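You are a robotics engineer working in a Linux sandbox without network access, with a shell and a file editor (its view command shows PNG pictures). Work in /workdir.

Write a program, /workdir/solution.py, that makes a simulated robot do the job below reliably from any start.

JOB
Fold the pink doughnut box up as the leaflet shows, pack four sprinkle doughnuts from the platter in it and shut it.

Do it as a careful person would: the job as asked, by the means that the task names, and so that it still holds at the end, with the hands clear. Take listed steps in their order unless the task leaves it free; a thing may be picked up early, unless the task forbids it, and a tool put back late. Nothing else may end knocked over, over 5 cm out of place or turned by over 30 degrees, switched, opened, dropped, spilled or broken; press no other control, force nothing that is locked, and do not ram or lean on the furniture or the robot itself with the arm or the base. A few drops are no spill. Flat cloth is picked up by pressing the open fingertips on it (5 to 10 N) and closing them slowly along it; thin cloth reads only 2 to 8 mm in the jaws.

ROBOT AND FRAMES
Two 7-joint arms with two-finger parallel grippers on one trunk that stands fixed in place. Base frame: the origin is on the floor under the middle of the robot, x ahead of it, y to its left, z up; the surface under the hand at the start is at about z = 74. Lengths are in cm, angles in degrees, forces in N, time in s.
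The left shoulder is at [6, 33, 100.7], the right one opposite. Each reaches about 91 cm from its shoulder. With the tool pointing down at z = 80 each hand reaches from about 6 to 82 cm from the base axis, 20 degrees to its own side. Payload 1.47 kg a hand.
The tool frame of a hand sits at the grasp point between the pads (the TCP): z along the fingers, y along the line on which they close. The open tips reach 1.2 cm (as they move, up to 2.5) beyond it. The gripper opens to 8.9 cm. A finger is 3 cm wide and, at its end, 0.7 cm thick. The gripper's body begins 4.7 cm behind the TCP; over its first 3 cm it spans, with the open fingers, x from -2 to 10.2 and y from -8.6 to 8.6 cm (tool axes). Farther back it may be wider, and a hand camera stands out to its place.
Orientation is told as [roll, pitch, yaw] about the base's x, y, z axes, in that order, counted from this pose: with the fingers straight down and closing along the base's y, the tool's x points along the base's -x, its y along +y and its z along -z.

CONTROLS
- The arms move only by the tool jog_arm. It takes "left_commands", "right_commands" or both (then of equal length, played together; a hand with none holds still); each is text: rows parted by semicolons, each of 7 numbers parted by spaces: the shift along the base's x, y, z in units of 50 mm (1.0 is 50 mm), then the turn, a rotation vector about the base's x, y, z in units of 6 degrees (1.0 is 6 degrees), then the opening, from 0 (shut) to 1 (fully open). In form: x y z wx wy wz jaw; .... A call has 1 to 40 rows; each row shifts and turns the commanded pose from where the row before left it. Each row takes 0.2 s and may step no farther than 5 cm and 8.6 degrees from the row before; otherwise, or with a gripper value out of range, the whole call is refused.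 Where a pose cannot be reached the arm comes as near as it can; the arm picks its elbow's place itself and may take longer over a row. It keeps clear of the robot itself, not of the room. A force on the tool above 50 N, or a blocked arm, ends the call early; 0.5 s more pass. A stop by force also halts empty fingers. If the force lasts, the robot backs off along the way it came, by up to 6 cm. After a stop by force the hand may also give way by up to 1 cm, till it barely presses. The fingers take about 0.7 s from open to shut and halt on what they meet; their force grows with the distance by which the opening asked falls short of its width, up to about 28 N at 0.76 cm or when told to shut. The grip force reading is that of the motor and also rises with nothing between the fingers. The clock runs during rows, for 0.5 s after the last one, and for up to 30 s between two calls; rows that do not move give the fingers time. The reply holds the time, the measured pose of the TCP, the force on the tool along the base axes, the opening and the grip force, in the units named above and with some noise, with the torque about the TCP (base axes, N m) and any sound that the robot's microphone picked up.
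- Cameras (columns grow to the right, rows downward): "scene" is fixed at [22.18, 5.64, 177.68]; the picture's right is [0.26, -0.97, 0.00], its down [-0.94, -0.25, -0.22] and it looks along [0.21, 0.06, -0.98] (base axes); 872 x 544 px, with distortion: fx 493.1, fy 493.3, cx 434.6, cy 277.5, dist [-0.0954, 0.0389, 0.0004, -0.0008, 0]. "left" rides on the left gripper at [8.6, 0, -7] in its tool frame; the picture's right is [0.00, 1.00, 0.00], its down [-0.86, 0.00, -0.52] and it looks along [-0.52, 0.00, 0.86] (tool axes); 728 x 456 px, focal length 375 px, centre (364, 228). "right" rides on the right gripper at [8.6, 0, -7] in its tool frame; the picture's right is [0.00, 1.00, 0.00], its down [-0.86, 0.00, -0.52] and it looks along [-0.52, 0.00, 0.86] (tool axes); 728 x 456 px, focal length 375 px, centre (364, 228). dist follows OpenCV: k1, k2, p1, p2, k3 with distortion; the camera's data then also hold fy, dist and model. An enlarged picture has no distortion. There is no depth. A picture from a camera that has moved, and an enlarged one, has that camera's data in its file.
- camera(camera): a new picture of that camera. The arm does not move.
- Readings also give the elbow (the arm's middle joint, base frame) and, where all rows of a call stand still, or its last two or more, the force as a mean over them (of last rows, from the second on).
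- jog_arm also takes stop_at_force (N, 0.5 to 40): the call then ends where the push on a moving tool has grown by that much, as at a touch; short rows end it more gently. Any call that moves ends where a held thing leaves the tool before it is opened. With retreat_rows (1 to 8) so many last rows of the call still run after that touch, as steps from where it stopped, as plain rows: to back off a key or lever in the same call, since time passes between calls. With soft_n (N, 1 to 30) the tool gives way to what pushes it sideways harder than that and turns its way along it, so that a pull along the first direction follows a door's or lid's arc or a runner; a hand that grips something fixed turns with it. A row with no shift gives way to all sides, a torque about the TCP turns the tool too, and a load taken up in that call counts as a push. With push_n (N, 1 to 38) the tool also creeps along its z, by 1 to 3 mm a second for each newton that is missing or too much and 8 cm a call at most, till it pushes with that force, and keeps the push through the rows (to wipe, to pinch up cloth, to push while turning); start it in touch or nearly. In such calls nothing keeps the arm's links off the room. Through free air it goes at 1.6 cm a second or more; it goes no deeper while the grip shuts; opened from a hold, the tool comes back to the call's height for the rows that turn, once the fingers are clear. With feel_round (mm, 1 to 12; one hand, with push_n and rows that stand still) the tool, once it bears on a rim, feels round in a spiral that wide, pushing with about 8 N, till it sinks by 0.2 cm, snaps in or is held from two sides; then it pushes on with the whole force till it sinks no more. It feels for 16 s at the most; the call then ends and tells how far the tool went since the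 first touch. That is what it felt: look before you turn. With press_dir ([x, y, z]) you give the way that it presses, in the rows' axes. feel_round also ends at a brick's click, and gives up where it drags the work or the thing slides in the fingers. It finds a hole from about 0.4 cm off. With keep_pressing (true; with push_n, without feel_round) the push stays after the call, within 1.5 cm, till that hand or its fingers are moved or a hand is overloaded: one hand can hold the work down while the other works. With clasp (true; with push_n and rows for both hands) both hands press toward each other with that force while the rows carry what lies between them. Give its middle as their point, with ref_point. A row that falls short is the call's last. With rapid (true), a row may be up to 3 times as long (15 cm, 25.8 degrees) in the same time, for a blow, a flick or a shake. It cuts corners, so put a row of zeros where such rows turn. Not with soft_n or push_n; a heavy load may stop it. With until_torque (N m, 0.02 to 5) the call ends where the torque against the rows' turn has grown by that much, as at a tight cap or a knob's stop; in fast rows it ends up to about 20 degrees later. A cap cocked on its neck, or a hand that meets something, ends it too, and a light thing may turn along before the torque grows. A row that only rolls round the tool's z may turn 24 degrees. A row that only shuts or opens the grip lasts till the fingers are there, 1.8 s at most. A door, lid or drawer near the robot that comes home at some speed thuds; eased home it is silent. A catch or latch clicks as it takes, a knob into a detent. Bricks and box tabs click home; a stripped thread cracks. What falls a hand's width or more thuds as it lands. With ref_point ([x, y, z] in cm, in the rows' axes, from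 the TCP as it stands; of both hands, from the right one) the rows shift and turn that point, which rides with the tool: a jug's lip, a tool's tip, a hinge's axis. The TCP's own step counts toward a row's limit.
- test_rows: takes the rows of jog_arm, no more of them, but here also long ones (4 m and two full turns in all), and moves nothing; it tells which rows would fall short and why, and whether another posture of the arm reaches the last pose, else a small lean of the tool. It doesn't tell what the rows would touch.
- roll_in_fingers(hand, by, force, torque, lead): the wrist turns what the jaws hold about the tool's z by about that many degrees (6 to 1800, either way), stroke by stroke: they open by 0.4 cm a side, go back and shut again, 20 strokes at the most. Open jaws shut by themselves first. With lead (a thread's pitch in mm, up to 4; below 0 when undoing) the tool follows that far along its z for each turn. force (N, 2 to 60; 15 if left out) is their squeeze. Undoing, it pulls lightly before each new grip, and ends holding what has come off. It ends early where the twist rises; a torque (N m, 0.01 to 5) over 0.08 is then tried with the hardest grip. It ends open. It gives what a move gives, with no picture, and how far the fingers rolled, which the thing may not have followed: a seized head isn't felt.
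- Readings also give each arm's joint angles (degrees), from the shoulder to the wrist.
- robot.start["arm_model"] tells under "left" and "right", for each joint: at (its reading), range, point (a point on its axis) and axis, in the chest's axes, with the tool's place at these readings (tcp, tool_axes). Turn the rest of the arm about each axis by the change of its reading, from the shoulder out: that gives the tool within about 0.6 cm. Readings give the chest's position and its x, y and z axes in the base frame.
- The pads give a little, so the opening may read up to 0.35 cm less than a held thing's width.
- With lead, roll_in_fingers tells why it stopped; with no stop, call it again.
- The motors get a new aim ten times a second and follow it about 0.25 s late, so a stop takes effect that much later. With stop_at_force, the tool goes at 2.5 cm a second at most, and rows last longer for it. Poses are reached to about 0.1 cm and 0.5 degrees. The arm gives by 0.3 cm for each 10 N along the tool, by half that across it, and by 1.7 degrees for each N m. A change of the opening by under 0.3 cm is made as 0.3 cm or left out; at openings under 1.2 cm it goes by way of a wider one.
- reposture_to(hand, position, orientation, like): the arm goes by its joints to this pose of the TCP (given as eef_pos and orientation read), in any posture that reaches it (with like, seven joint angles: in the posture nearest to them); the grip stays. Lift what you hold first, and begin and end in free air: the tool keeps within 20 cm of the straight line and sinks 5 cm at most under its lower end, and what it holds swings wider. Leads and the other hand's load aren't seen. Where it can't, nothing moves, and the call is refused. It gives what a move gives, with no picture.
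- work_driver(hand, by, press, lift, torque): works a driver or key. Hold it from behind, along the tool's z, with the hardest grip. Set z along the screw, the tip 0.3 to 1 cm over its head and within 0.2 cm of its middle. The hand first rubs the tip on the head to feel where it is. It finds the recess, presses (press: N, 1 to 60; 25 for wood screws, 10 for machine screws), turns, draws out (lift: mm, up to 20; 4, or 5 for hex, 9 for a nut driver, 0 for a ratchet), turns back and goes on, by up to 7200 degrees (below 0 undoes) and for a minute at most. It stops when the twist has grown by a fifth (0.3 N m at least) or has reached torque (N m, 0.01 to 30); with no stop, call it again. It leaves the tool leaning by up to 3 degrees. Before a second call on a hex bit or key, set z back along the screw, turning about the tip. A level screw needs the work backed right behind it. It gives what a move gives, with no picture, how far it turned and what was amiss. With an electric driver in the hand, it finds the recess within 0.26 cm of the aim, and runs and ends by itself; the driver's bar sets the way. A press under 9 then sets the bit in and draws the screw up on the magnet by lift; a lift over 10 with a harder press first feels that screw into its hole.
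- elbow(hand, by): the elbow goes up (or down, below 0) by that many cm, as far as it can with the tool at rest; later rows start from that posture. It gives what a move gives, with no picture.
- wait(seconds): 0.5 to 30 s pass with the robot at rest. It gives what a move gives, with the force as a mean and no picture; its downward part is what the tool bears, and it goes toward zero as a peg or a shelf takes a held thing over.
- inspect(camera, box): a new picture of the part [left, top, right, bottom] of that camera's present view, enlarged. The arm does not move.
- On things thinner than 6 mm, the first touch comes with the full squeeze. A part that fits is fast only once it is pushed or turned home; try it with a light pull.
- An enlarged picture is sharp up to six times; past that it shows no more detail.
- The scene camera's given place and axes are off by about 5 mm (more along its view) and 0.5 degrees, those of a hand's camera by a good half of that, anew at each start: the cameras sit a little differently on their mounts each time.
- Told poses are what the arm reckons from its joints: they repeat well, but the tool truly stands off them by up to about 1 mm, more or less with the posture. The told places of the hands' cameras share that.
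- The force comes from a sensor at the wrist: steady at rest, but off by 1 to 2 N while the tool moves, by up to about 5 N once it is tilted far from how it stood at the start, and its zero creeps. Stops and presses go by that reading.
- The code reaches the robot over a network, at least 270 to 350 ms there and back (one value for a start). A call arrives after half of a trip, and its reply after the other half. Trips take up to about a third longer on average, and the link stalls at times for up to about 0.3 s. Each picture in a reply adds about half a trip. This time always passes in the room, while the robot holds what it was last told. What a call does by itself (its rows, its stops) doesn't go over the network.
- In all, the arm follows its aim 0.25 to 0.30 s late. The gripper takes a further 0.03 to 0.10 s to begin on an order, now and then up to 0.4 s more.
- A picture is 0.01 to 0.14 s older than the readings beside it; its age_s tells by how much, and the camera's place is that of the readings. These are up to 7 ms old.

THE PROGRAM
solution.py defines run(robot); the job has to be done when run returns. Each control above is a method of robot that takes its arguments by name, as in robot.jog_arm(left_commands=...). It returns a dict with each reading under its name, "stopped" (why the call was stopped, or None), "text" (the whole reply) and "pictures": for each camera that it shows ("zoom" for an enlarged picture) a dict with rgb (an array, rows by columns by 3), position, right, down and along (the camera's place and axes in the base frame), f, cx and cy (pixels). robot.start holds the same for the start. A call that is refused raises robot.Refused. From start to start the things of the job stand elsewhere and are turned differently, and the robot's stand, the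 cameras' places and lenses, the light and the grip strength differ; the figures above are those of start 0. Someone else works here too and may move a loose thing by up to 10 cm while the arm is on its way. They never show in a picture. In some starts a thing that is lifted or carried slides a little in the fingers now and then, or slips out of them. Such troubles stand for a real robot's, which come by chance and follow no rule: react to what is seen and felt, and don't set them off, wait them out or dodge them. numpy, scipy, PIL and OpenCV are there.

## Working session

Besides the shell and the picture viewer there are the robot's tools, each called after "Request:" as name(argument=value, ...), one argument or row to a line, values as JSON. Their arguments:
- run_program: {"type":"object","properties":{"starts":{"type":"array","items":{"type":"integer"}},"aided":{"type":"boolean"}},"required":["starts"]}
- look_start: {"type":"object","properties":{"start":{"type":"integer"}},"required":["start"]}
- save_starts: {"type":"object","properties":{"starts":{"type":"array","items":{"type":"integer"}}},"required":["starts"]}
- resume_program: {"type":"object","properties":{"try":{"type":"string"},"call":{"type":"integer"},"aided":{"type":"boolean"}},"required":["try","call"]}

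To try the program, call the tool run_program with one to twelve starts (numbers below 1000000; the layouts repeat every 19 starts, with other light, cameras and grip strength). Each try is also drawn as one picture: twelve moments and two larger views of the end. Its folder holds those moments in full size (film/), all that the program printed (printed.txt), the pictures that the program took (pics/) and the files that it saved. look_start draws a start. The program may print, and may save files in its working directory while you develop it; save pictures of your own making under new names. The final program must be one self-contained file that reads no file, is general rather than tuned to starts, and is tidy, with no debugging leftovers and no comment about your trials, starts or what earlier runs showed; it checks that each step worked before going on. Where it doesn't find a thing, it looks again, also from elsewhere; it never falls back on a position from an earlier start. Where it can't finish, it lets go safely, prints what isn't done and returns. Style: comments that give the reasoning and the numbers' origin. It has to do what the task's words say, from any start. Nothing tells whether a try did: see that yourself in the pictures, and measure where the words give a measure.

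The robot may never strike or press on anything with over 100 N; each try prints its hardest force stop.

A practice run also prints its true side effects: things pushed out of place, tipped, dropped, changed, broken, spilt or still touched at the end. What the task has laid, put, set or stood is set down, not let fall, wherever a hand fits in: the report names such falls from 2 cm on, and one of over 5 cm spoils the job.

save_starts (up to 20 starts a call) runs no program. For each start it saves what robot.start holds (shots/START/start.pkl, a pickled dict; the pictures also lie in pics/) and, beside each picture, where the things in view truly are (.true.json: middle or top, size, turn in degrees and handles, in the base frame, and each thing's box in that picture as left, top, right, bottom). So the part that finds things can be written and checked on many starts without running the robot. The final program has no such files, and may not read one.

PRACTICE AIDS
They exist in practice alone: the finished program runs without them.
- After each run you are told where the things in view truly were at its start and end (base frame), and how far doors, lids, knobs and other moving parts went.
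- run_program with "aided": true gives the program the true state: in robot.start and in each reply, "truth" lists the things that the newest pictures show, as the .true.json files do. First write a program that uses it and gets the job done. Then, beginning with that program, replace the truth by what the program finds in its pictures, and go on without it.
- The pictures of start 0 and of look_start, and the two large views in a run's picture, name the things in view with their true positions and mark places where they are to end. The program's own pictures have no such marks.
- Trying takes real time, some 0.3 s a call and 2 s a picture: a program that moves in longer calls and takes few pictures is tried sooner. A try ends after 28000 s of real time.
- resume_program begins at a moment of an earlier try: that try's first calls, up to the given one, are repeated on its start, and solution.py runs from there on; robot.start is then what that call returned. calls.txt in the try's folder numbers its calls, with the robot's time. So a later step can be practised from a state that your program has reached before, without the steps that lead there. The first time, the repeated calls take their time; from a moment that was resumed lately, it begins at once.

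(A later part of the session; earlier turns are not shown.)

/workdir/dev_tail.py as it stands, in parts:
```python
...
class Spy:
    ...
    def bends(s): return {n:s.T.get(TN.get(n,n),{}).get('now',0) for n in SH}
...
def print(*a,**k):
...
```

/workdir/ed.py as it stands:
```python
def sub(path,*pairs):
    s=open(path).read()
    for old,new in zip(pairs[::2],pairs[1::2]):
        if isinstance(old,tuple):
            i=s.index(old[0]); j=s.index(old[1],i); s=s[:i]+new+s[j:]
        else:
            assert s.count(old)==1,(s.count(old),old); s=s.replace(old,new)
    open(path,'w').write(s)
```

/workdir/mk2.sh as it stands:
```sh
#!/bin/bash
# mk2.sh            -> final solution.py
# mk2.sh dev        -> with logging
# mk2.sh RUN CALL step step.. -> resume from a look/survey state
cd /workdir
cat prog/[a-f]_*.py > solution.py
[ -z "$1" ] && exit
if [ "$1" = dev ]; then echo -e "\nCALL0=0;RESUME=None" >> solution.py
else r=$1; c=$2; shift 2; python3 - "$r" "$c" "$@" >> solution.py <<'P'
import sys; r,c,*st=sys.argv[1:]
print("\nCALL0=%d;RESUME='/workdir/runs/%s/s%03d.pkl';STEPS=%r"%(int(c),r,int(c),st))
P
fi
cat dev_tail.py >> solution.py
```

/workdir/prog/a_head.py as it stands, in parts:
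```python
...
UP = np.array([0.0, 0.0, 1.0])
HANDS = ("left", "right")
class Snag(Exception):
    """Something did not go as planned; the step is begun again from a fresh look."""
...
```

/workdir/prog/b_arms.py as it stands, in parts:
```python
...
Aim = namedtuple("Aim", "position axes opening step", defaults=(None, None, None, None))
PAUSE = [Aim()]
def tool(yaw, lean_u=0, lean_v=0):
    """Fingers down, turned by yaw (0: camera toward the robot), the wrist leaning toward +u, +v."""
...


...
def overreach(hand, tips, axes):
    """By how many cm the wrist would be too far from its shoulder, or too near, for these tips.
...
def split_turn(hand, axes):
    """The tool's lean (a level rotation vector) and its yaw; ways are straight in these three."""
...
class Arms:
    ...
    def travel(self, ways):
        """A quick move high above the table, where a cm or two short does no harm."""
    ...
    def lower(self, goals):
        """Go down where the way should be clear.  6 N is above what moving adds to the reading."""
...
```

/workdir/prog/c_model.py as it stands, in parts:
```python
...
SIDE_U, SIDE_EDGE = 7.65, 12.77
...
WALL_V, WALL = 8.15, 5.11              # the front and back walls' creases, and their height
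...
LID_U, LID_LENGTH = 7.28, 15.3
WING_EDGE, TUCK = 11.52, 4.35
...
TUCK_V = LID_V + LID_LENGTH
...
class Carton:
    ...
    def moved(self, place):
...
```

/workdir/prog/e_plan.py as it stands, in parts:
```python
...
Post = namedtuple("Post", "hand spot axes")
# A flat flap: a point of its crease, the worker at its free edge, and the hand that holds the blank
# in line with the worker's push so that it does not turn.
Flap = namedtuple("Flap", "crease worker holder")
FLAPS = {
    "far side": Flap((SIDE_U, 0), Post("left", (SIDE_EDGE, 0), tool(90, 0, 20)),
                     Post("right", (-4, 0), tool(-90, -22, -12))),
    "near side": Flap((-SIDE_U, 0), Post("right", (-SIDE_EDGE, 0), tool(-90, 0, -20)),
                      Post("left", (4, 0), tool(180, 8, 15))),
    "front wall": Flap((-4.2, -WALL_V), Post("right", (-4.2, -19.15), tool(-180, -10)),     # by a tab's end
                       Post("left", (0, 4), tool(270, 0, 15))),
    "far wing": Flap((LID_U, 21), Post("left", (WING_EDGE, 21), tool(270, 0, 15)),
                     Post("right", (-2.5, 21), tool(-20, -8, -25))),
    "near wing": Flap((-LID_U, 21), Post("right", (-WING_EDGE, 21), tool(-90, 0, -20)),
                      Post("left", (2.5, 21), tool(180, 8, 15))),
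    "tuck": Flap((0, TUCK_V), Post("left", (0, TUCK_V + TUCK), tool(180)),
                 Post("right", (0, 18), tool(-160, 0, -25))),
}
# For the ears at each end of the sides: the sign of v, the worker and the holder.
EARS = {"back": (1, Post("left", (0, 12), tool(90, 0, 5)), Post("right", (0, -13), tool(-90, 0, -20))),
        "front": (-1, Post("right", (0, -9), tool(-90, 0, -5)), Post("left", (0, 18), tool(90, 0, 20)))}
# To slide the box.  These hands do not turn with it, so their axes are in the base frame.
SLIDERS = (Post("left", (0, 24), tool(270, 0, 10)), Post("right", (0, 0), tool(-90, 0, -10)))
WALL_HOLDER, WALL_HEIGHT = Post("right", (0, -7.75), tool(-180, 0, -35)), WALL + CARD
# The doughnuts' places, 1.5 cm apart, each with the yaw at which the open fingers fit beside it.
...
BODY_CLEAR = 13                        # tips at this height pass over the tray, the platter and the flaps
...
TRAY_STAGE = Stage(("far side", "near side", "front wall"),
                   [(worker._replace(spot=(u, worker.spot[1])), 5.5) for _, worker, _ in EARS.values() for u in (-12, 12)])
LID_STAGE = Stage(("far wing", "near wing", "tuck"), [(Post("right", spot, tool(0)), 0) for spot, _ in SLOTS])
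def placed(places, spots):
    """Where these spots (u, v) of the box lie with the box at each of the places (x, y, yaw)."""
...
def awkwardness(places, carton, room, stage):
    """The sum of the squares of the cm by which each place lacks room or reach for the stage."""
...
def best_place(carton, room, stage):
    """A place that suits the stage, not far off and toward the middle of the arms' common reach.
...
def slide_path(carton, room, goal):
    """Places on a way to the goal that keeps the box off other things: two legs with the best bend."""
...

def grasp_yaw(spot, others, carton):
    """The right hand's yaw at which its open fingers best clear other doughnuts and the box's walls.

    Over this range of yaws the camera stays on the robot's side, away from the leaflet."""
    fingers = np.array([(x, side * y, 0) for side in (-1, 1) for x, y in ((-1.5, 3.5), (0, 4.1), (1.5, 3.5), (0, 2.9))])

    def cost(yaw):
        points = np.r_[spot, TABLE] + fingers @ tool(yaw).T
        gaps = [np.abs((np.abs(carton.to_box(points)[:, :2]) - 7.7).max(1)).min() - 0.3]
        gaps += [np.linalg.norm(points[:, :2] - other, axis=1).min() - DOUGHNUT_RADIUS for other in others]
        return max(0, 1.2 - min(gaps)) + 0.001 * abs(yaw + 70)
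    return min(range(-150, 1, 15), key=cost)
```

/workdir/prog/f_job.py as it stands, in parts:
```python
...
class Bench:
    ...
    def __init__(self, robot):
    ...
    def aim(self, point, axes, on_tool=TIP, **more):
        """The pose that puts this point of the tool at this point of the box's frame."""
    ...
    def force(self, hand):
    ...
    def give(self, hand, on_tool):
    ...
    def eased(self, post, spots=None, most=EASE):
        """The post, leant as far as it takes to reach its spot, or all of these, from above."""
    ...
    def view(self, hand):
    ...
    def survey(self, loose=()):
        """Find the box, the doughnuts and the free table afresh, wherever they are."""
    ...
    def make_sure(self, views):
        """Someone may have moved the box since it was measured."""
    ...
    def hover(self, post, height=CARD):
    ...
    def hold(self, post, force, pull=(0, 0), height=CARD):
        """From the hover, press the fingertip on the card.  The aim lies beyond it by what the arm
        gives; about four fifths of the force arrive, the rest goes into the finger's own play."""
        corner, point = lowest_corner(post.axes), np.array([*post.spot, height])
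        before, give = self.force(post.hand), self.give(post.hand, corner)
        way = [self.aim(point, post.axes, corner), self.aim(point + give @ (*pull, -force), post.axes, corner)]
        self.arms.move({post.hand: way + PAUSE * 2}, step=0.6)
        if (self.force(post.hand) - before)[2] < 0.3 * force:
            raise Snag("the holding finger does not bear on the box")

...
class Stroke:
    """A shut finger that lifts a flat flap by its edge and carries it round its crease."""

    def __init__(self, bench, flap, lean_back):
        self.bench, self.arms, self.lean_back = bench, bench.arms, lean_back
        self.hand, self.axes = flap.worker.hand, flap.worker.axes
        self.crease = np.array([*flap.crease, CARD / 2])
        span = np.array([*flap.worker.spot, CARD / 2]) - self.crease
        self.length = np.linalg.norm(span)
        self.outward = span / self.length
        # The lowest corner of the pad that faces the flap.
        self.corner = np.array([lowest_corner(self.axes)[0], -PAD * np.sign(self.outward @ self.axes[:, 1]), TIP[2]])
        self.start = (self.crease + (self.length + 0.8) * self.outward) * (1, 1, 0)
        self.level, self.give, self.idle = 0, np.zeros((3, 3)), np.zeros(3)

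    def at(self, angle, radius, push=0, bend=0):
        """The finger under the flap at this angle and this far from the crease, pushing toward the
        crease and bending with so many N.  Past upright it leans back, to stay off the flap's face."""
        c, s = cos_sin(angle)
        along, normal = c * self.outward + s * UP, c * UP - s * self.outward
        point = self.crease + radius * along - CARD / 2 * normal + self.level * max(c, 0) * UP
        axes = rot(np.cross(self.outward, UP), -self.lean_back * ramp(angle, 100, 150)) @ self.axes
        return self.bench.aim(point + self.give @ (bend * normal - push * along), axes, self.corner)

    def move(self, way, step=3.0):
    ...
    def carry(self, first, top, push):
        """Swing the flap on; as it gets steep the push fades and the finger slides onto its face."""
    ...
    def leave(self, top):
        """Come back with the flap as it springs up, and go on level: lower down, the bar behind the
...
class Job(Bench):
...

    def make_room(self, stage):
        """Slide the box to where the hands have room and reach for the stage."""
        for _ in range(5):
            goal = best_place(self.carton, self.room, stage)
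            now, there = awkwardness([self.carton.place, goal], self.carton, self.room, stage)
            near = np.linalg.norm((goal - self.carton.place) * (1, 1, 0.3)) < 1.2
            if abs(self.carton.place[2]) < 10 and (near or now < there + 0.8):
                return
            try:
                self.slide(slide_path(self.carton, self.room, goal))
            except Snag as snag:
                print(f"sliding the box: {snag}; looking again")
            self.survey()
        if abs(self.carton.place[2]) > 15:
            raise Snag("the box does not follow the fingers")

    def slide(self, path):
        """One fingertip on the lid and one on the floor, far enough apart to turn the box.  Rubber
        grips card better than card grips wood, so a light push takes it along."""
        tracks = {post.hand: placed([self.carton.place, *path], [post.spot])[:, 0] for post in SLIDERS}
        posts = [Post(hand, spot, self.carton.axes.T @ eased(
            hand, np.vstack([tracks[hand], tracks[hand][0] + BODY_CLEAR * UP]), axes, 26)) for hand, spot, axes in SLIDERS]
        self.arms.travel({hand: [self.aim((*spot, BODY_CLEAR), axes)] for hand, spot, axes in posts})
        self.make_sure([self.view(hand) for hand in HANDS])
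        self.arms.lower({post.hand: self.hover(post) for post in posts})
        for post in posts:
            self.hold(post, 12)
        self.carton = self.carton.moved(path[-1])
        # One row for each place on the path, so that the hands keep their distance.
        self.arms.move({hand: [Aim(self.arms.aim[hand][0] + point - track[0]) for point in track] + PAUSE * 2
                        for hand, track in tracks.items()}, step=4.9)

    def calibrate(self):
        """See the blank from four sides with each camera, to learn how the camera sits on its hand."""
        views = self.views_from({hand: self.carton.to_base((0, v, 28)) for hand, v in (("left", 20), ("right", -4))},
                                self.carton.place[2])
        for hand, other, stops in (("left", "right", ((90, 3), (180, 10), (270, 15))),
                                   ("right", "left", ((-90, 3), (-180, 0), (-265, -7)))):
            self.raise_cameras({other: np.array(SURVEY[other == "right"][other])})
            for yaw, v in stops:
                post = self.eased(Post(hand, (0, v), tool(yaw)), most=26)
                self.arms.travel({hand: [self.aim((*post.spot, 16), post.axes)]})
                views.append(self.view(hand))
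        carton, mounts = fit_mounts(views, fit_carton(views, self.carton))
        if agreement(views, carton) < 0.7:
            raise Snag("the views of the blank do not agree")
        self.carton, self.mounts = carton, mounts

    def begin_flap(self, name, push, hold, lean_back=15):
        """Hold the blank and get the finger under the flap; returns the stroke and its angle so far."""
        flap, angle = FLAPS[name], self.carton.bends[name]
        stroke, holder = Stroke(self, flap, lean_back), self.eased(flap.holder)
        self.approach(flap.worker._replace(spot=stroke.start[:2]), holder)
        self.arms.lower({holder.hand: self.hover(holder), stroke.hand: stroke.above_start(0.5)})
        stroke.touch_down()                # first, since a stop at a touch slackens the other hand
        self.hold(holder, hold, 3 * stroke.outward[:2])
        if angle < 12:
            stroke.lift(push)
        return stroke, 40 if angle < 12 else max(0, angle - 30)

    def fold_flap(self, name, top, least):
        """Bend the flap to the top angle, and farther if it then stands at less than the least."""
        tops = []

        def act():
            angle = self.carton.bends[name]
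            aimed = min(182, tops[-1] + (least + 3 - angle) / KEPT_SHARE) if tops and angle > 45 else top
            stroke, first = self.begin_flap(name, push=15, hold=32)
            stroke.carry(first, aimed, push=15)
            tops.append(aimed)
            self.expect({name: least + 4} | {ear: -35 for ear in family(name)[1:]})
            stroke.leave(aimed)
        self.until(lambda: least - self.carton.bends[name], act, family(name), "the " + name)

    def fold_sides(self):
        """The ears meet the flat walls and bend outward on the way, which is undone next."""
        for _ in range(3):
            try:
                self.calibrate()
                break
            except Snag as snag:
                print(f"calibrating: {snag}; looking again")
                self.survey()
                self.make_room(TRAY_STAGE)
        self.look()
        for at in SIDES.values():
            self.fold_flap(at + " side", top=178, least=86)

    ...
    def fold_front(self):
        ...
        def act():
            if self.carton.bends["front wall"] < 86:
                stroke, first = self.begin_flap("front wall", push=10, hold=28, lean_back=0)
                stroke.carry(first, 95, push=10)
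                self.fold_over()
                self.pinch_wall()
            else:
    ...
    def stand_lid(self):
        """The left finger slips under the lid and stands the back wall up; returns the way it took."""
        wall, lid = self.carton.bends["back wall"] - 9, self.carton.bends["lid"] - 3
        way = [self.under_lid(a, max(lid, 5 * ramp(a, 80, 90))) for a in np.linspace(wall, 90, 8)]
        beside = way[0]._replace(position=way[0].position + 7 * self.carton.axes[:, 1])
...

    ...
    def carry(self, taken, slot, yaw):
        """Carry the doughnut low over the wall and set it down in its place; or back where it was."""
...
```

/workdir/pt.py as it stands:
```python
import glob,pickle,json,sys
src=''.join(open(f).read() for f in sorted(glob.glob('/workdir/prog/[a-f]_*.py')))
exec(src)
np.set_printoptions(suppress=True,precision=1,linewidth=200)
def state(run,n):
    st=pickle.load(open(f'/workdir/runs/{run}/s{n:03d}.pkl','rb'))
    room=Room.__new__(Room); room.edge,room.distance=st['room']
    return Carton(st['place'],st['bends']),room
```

```bash
cd /workdir; ./lg 057_start4 49 60 68 74 86 93 101 107 469 488; sed -n '263p' runs/057_start4/calls.txt | cut -c1-700
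```

```text
49 lower l[14.1 -1.2 0.9] F[0 0 0] r[-3.2 0.8 1.7] F[ 0 0 0]  
50 touch l[14.1 -1.2 0.5] F[0 1 1]  ST 4 : touch
51 hold r[-3.5 1.2 0.6] F[0 3 25]  
52 press_edge l[13.23 -1.23 0.5 ] F[10 1 2] (rF[0 3 25])  
53 lift_by l[12.9 -1.27 1.37] F[12 1 0] (rF[-4 0 27]) FS10 box(57.2, 18.2, -2.0, 0) 
54 back_down l[14.2 -1.3 0.7] F[0 1 0] (rF[-4 0 27]) FS0 
55 press_edge l[12.99 -1.25 0.5 ] F[12 1 4] (rF[-4 0 27])  
56 lift_by l[12.36 -1.23 2.56] F[13 1 1] (rF[-4 0 27]) FS25 
57 carry l[ 4.3 -1.3 2.4] F[ 0 1 29] (rF[-3 1 26]) FS153 FFE-48 FBE-48 
58 leave l[12.3 -1.3 5 ] F[0 0 0] (rF[-4 0 27]) FS82 FFE-36 FBE-36 
59 rise l[12.3 -1.4 13 ] F[0 1 0] r[-3.8 1 13 ] F[ 0 0 0]  
60 travel l[12.3 22 13 ] F[0 1 0] r[-3.7 -7.9 13 ] F[ 0 0 0]  

68 lower l[14.2 -1.2 0.9] F[0 0 1] r[-3.3 1.2 1.8] F[ 0 0 0]  
69 touch l[14.1 -1.2 0.5] F[0 1 1]  ST 5 : touch
70 hold r[-3.5 1.2 0.6] F[0 3 25]  
71 carry l[ 4.2 -1.2 1.9] F[-5 1 30] (rF[ 0 4 24]) FS161 FFE-79 FBE-79 
72 leave l[12.6 -1.3 5 ] F[1 1 1] (rF[-1 3 25]) FS90 FFE-40 FBE-40 
73 rise l[12.6 -1.4 13 ] F[0 0 0] r[-3.6 1 12.9] F[ 0 0 -1] FS89 box(57.1, 18.0, -2.0, 0) 
74 travel l[12.6 22 13 ] F[0 1 0] r[-3.5 -7.9 12.9] F[ 0 0 0]  

86 lift_by (lF[ 2 -1 26]) r[-13.15  1.22  1.53] F[-10  1 -2] NS12 
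87 back_down (lF[ 2 -1 27]) r[-14.2  1.2  0.7] F[ 0 0 0] NS0 
88 press_edge (lF[ 3 -1 26]) r[-13.25  1.18  0.5 ] F[-13  1  1]  
89 lift_by (lF[ 4 -1 25]) r[-12.53  1.11  2.8 ] F[-10  3  0] NS27 
90 carry (lF[ 4 -1 25]) r[-3.5 1.2 2.2] F[-1 -4 19] NS161 NFE-77 NBE-77 
91 leave (lF[ 3 -1 26]) r[-12.5  1.2  5 ] F[ 0 0 0] NS84 NFE-38 NBE-38 
92 rise l[ 2.6 -0.5 13.1] F[0 0 0] r[-12.6  1.2 12.9] F[ 0 0 0]  
93 travel l[ 2.6 22 13 ] F[0 0 1] r[-12.6 -8  12.9] F[ 0 0 0]  

101 lower l[ 2.7 -0.5 1.4] F[0 0 1] r[-14.2  1.2  1 ] F[ 0 0 0]  
102 touch r[-14.2  1.2  0.5] F[ 0 0 0]  ST 5 : touch
103 hold l[ 2.6 -0.6 0.4] F[ 3 -1 25]  
104 carry (lF[ 5 -1 24]) r[-4.1 1.1 2 ] F[-12 -12 26] NS162 NFE-79 NBE-79 
105 leave (lF[ 4 -1 25]) r[-12.5  1.2  5 ] F[ 0 0 0] NS91 NFE-41 NBE-41 
106 rise l[ 2.4 -0.5 13 ] F[0 0 1] r[-12.4  1.2 12.9] F[ 0 0 0] NS90 
107 travel l[ 2.5 22 13 ] F[0 0 0] r[-12.4 -8  13 ] F[ 0 0 0]  

469 travel l[ 0.1 32.9 26.1] F[1 2 0] r[ 0 -8.1 15 ] F[ 1 0 0]  
470 travel l[ 0.1 32.9 24.1] F[1 2 0] r[ 0 -7.8 13 ] F[ 1 0 0]  
473 lower r[ 0.1 -7.3 6.6] F[ 1 0 0]  
474 hold r[ 0.1 -7.3 5.6] F[ 2 1 11] FW90 
475 lower l[ 0 32.9 7.6] F[1 2 0] (rF[ 2 1 11])  
476 stand_lid l[ 0.1 6.2 17.9] F[1 2 1] (rF[ 2 1 11]) LID14 
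477 lower_lid l[ 0.2 4.3 10 ] F[-1 3 7] (rF[ 2 0 11]) TU64 FW89 BW90 LID47 
478 lower_lid r[ 0.1 -12.6  8.1] F[ 0 0 0] NW90 TU53 LID48 
479 lower_lid l[0.1 3 7.5] F[1 1 1] NBE90 FBE90 LID69 
480 lower_lid r[ 0.1 -7.6 6.5] F[ 0 -2 0] TU98 BW89 LID72 
481 lower_lid l[0.1 2.8 7 ] F[0 3 5] r[ 0 -7.6 6.2] F[ 0 -3 -1] TU104 BW90 LID75 
482 lower_lid r[ 0 -13.6  7.1] F[ 0 0 0] TU96 BW89 LID78 
483 lower_lid l[0.1 2.6 5.2] F[-1 1 5] NW89 BW88 LID94 
484 rise l[ 0.1 2.4 24 ] F[ 0 1 0] r[ 0.1 -13.6 12.9] F[ 0 0 0] TU86 
485 travel l[ 0.1 22 24 ] F[1 1 0]  
486 travel l[ 0.1 22.4 23.4] F[1 2 0] r[ 0.1 -6.6 15.4] F[ 1 0 0]  

263 656.5 s jog_arm
```

```bash
cd /workdir; python3 - <<'E'
import re
for s in (4,8):
    T={int(l.split()[0]):float(l.split()[1]) for l in open(f'runs/057_start{s}/calls.txt') if l[0].isdigit()}
    out=[]
    for l in open(f'runs/057_start{s}/log.txt'):
        if re.match(r'\d+ hold',l):
            n=int(l.split()[0]); m=re.search(r' ([lr])\[[^]]*\] F\[([^]]*)\]',l)
            out.append('%d:%s %.1fs %sN'%(n,m[1],T[n]-T[n-1],m[2].split()[-1]))
    print(s,' | '.join(out))
E
cat > /tmp/a.py <<'E'
exec(open('/workdir/pt.py').read())
for run,n in (('057_start2',9),('057_start2',39),('057_start4',222)):
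    c,room=state(run,n); st=TRAY_STAGE if n<100 else LID_STAGE; g=best_place(c,room,st); print(run,c.place,g,room.edge,[(y,awkwardness([(*g[:2],y)],c,room,st).round(2)) for y in (-8,-4,0,4)])
E
python3 /tmp/a.py
```

```text
4 14:l 2.1s 11N | 15:r 2.3s 9N | 51:r 2.7s 25N | 70:r 2.7s 25N | 84:l 2.5s 27N | 103:l 2.5s 25N | 116:r 2.3s 17N | 133:l 2.3s 18N | 150:l 2.3s 18N | 164:l 2.3s 18N | 182:l 2.4s 23N | 227:l 2.1s 11N | 228:r 2.1s 12N | 242:l 2.1s 11N | 243:r 2.1s 10N | 263:r 3.6s 2N | 275:r 3.6s 2N | 287:r 3.6s 2N | 299:r 3.1s 26N | 318:l 2.5s 25N | 337:l 2.5s 24N | 350:r 2.9s 26N | 368:r 2.2s 12N | 384:r 2.1s 11N | 474:r 2.0s 11N
8 14:l 2.0s 10N | 15:r 2.3s 11N | 29:l 2.0s 9N | 30:r 2.2s 11N | 44:l 2.1s 7N | 45:r 2.2s 12N | 59:l 2.0s 7N | 60:r 2.2s 13N | 74:l 2.3s 6N | 75:r 2.2s 15N | 111:r 2.6s 25N | 130:r 2.9s 27N | 144:l 2.2s 23N | 163:l 2.2s 23N | 176:r 2.2s 18N | 193:l 2.1s 16N | 210:l 2.1s 16N | 228:l 2.3s 22N | 273:l 1.8s 11N | 274:r 2.0s 12N | 288:l 1.9s 9N | 289:r 2.0s 12N | 309:r 3.0s 27N | 328:l 2.3s 21N | 346:l 2.2s 21N | 360:r 2.8s 27N | 378:r 2.0s 10N | 394:r 2.1s 9N | 484:r 2.1s 12N
057_start2 [ 37.   15.9 -30.2] [43. 17.  0.] 21.0 [(-8, array([0.])), (-4, array([0.])), (0, array([0.])), (4, array([0.]))]
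057_start2 [ 42.1  17.2 -11.6] [43. 17.  0.] 21.0 [(-8, array([0.])), (-4, array([0.])), (0, array([0.])), (4, array([0.]))]
057_start4 [57.  17.9  0. ] [52. 11. -8.] 40.5 [(-8, array([0.])), (-4, array([2.4])), (0, array([8.])), (4, array([19.9]))]
```

```bash
cd /workdir
python3 - <<'E'
from ed import sub
sub('prog/e_plan.py',
('# A flat flap: a point','# For the ears at each end'),
'''# A flat flap: a point of its crease, the worker at its free edge, and the hand that holds the blank
# in line with the worker's push so that it does not turn.  At the end of its stroke the worker
# leans back by so many degrees, to stay off the flap's face and off the holder.
Flap = namedtuple("Flap", "crease worker holder lean_back")
FLAPS = {
    "far side": Flap((SIDE_U, 0), Post("left", (SIDE_EDGE, 0), tool(90, 0, 20)),
                     Post("right", (-4, 0), tool(-90, -22, -12)), 15),
    "near side": Flap((-SIDE_U, 0), Post("right", (-SIDE_EDGE, 0), tool(-90, 0, -20)),
                      Post("left", (4, 0), tool(180, 11, 15)), 27),
    "front wall": Flap((-4.2, -WALL_V), Post("right", (-4.2, -19.15), tool(-180, -10)),     # by a tab's end
                       Post("left", (0, 4), tool(270, 0, 15)), 0),
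    "far wing": Flap((LID_U, 21), Post("left", (WING_EDGE, 21), tool(270, 0, 15)),
                     Post("right", (-2.5, 21), tool(-20, -8, -25)), 15),
    "near wing": Flap((-LID_U, 21), Post("right", (-WING_EDGE, 21), tool(-90, 0, -20)),
                      Post("left", (2.5, 21), tool(180, 15, 15)), 27),
    "tuck": Flap((0, TUCK_V), Post("left", (0, TUCK_V + TUCK), tool(180)),
                 Post("right", (0, 18), tool(-160, 0, -25)), 15),
}
''',
('# To slide the box.','WALL_HOLDER, WALL_HEIGHT ='),
'''# To slide the box: each hand's axes (in the base frame, since it does not turn with the box) and
# the panels on whose middle line it may bear, the longest lever first.
SLIDERS = {"left": (tool(270, 0, 10), (("tuck", 30.5), ("lid", 26.5), ("lid", 21))),
           "right": (tool(-90, 0, -10), (("front wall", -10.7), ("front wall", -5), ("floor", 0)))}
''',
'''def grasp_yaw(spot, others, carton):''',
'''def slide_post(hand, carton, room, path):
    """The hand's first post that lies flat, on the table and within reach all along the path."""
    upright, choices = SLIDERS[hand]
    for panel, v in choices:
        track = placed([carton.place, *path], [(0, v)])[:, 0]
        tips = np.vstack([track, track[0] + BODY_CLEAR * UP])
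        axes = eased(hand, tips, upright, 26)
        if carton.bends[panel] < 5 and track[:, 0].min() > room.edge + 2 and overreach(hand, tips, axes).max() < 0.5:
            break
    return Post(hand, (0, v), carton.axes.T @ axes)


def grasp_yaw(spot, others, carton):''')
sub('prog/f_job.py',
'''        before, give = self.force(post.hand), self.give(post.hand, corner)
        way = [self.aim(point, post.axes, corner), self.aim(point + give @ (*pull, -force), post.axes, corner)]
''','''        before, beyond = self.force(post.hand), self.give(post.hand, corner) @ (*pull, -force)
        beyond *= min(1, 3.4 / np.linalg.norm(beyond))     # 4 cm behind its aim, an arm counts as blocked
        way = [self.aim(point, post.axes, corner), self.aim(point + beyond, post.axes, corner)]
''',
'''    def __init__(self, bench, flap, lean_back):
        self.bench, self.arms, self.lean_back = bench, bench.arms, lean_back''',
'''    def __init__(self, bench, flap):
        self.bench, self.arms, self.lean_back = bench, bench.arms, flap.lean_back''',
'''crease and bending with so many N.  Past upright it leans back, to stay off the flap's face."""''','''crease and bending with so many N."""''',
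('    def make_room(self, stage):','    def calibrate(self):'),
'''    def make_room(self, stage):
        """Slide the box to where the hands have room and reach for the stage."""
        for _ in range(6):
            goal = best_place(self.carton, self.room, stage)
            now, there = awkwardness([self.carton.place, goal], self.carton, self.room, stage)
            near = np.linalg.norm((goal - self.carton.place) * (1, 1, 0.3)) < 1.2
            if abs(self.carton.place[2]) < 10 and (near or now < there + 0.8):
                return
            # The fingers creep on the card by a tenth of a shift, and by more of a turn.
            lag = (goal - self.carton.place) * (0.1, 0.1, 0.15) + (0, 0, np.clip(goal[2] - self.carton.place[2], -2, 2))
            try:
                self.slide(slide_path(self.carton, self.room, goal + lag))
            except Snag as snag:
                print(f"sliding the box: {snag}; looking again")
            self.survey()
        if abs(self.carton.place[2]) > 15:
            raise Snag("the box does not follow the fingers")

    def slide(self, path):
        """Rubber grips card (0.57) a little better than card grips wood (0.4), so two fingertips take
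        the box along; to turn it as well they must be far apart."""
        posts = [slide_post(hand, self.carton, self.room, path) for hand in HANDS]
        self.arms.travel({hand: [self.aim((*spot, BODY_CLEAR), axes)] for hand, spot, axes in posts})
        self.make_sure([self.view(hand) for hand in HANDS])
        self.arms.lower({post.hand: self.hover(post) for post in posts})
        for post in posts:
            self.hold(post, 12)
        ways = {}
        for hand, spot, _ in posts:        # one row for each place, so that the hands keep their distance
            track = placed([self.carton.place, *path], [spot])[:, 0]
            ways[hand] = [Aim(self.arms.aim[hand][0] + point - track[0]) for point in track] + PAUSE * 2
        self.carton = self.carton.moved(path[-1])
        self.arms.move(ways, step=4.9)

''',
'''    def begin_flap(self, name, push, hold, lean_back=15):''','''    def begin_flap(self, name, push, hold):''',
'''Stroke(self, flap, lean_back), self.eased''','''Stroke(self, flap), self.eased''',
'''push=10, hold=28, lean_back=0)''','''push=10, hold=28)''',
'''    def fold_flap(self, name, top, least):
        """Bend the flap to the top angle, and farther if it then stands at less than the least."""''',
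'''    def fold_flap(self, name, top, least, twice=False):
        """Bend the flap to the top angle, and farther if it then stands at less than the least.
        A second stroke to the same angle gains 7 degrees more."""''',
'''            stroke.leave(aimed)
''','''            stroke.leave(aimed)
            if twice and angle < 45:
                stroke.carry(55, aimed, push=0)
                stroke.leave(aimed)
''',
'''top=178, least=86)''','''top=178, least=86, twice=True)''',
'''        wall, lid = self.carton.bends["back wall"] - 9, self.carton.bends["lid"] - 3
''','''        wall = max(self.carton.bends["back wall"] - 9, 6.8)    # any lower, the finger would meet the table
        lid = self.carton.bends["lid"] - 3
''')
E
cat > /tmp/a.py <<'E'
exec(open('/workdir/pt.py').read())
for run,n in (('057_start2',9),('057_start4',9),('057_start8',9),('057_start12',9),('057_start4',222)):
    c,room=state(run,n); st=TRAY_STAGE if n<100 else LID_STAGE; g=best_place(c,room,st); path=slide_path(c,room,g)
    print(run,c.place,g,[(p.spot,split_turn(p.hand,c.axes@p.axes)) for p in (slide_post(h,c,room,path) for h in HANDS)])
E
python3 /tmp/a.py; grep -E '^==.*survey' runs/057_start12/log.txt runs/057_start8/log.txt | cut -d: -f2 | cut -c4-42; ./mk2.sh dev
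```

```text
057_start2 [ 37.   15.9 -30.2] [43. 17.  0.] [((0, 30.5), array([-10.,  -0., 270.])), ((0, -10.7), array([ 10.,   0., -90.]))]
057_start4 [66.5 22.7 -7.9] [56. 18.  0.] [((0, 30.5), array([ -8.8,  -3.8, 269.7])), ((0, -10.7), array([ 14.9,  -6.2, -89.4]))]
057_start8 [ 43.3  29.7 -21.2] [45. 30. -8.] [((0, 30.5), array([-10.,   0., 270.])), ((0, -10.7), array([ 10.,  -0., -90.]))]
057_start12 [56.6 23.7 64.4] [48. 19.  0.] [((0, 26.5), array([-11.1,   3.8, 270.3])), ((0, -10.7), array([ 23.4, -14.7, -88.7]))]
057_start4 [57.  17.9  0. ] [52. 11. -8.] [((0, 30.5), array([-10.,  -0., 270.])), ((0, 0), array([ 11.4,  -1.4, -89.9]))]
9 survey [56.6 23.7 64.4] err[ 0.2 -0.1
24 survey [52.5 19.9 26.6] err[ 0.1 -0.
39 survey [51.3 18.6 14.5] err[-0.  -0.
54 survey [50.8 18.3  9.4] err[-0.1 -0.
256 survey [50.  18.1  9.4] err[-0.   0
271 survey [48.5 16.   4.5] err[-0.  -0
286 survey [48.  15.6  3.4] err[-0.  -0
9 survey [ 43.3  29.7 -21.2] err[ 0.1 -
24 survey [ 44.1  30.  -16.8] err[ 0.1 
39 survey [ 44.4  30.  -15.3] err[ 0.1 
54 survey [ 44.4  29.9 -15. ] err[-0.  
69 survey [ 44.5  29.8 -14.8] err[-0.  
84 survey [ 45.   30.  -12.5] err[ 0.  
268 survey [ 44.8  29.6 -11.7] err[ 0.1
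283 survey [42.2 20.8 -3.8] err[ 0.2 -0
298 survey [43.3 19.   0.8] err[ 0.1 -0
```

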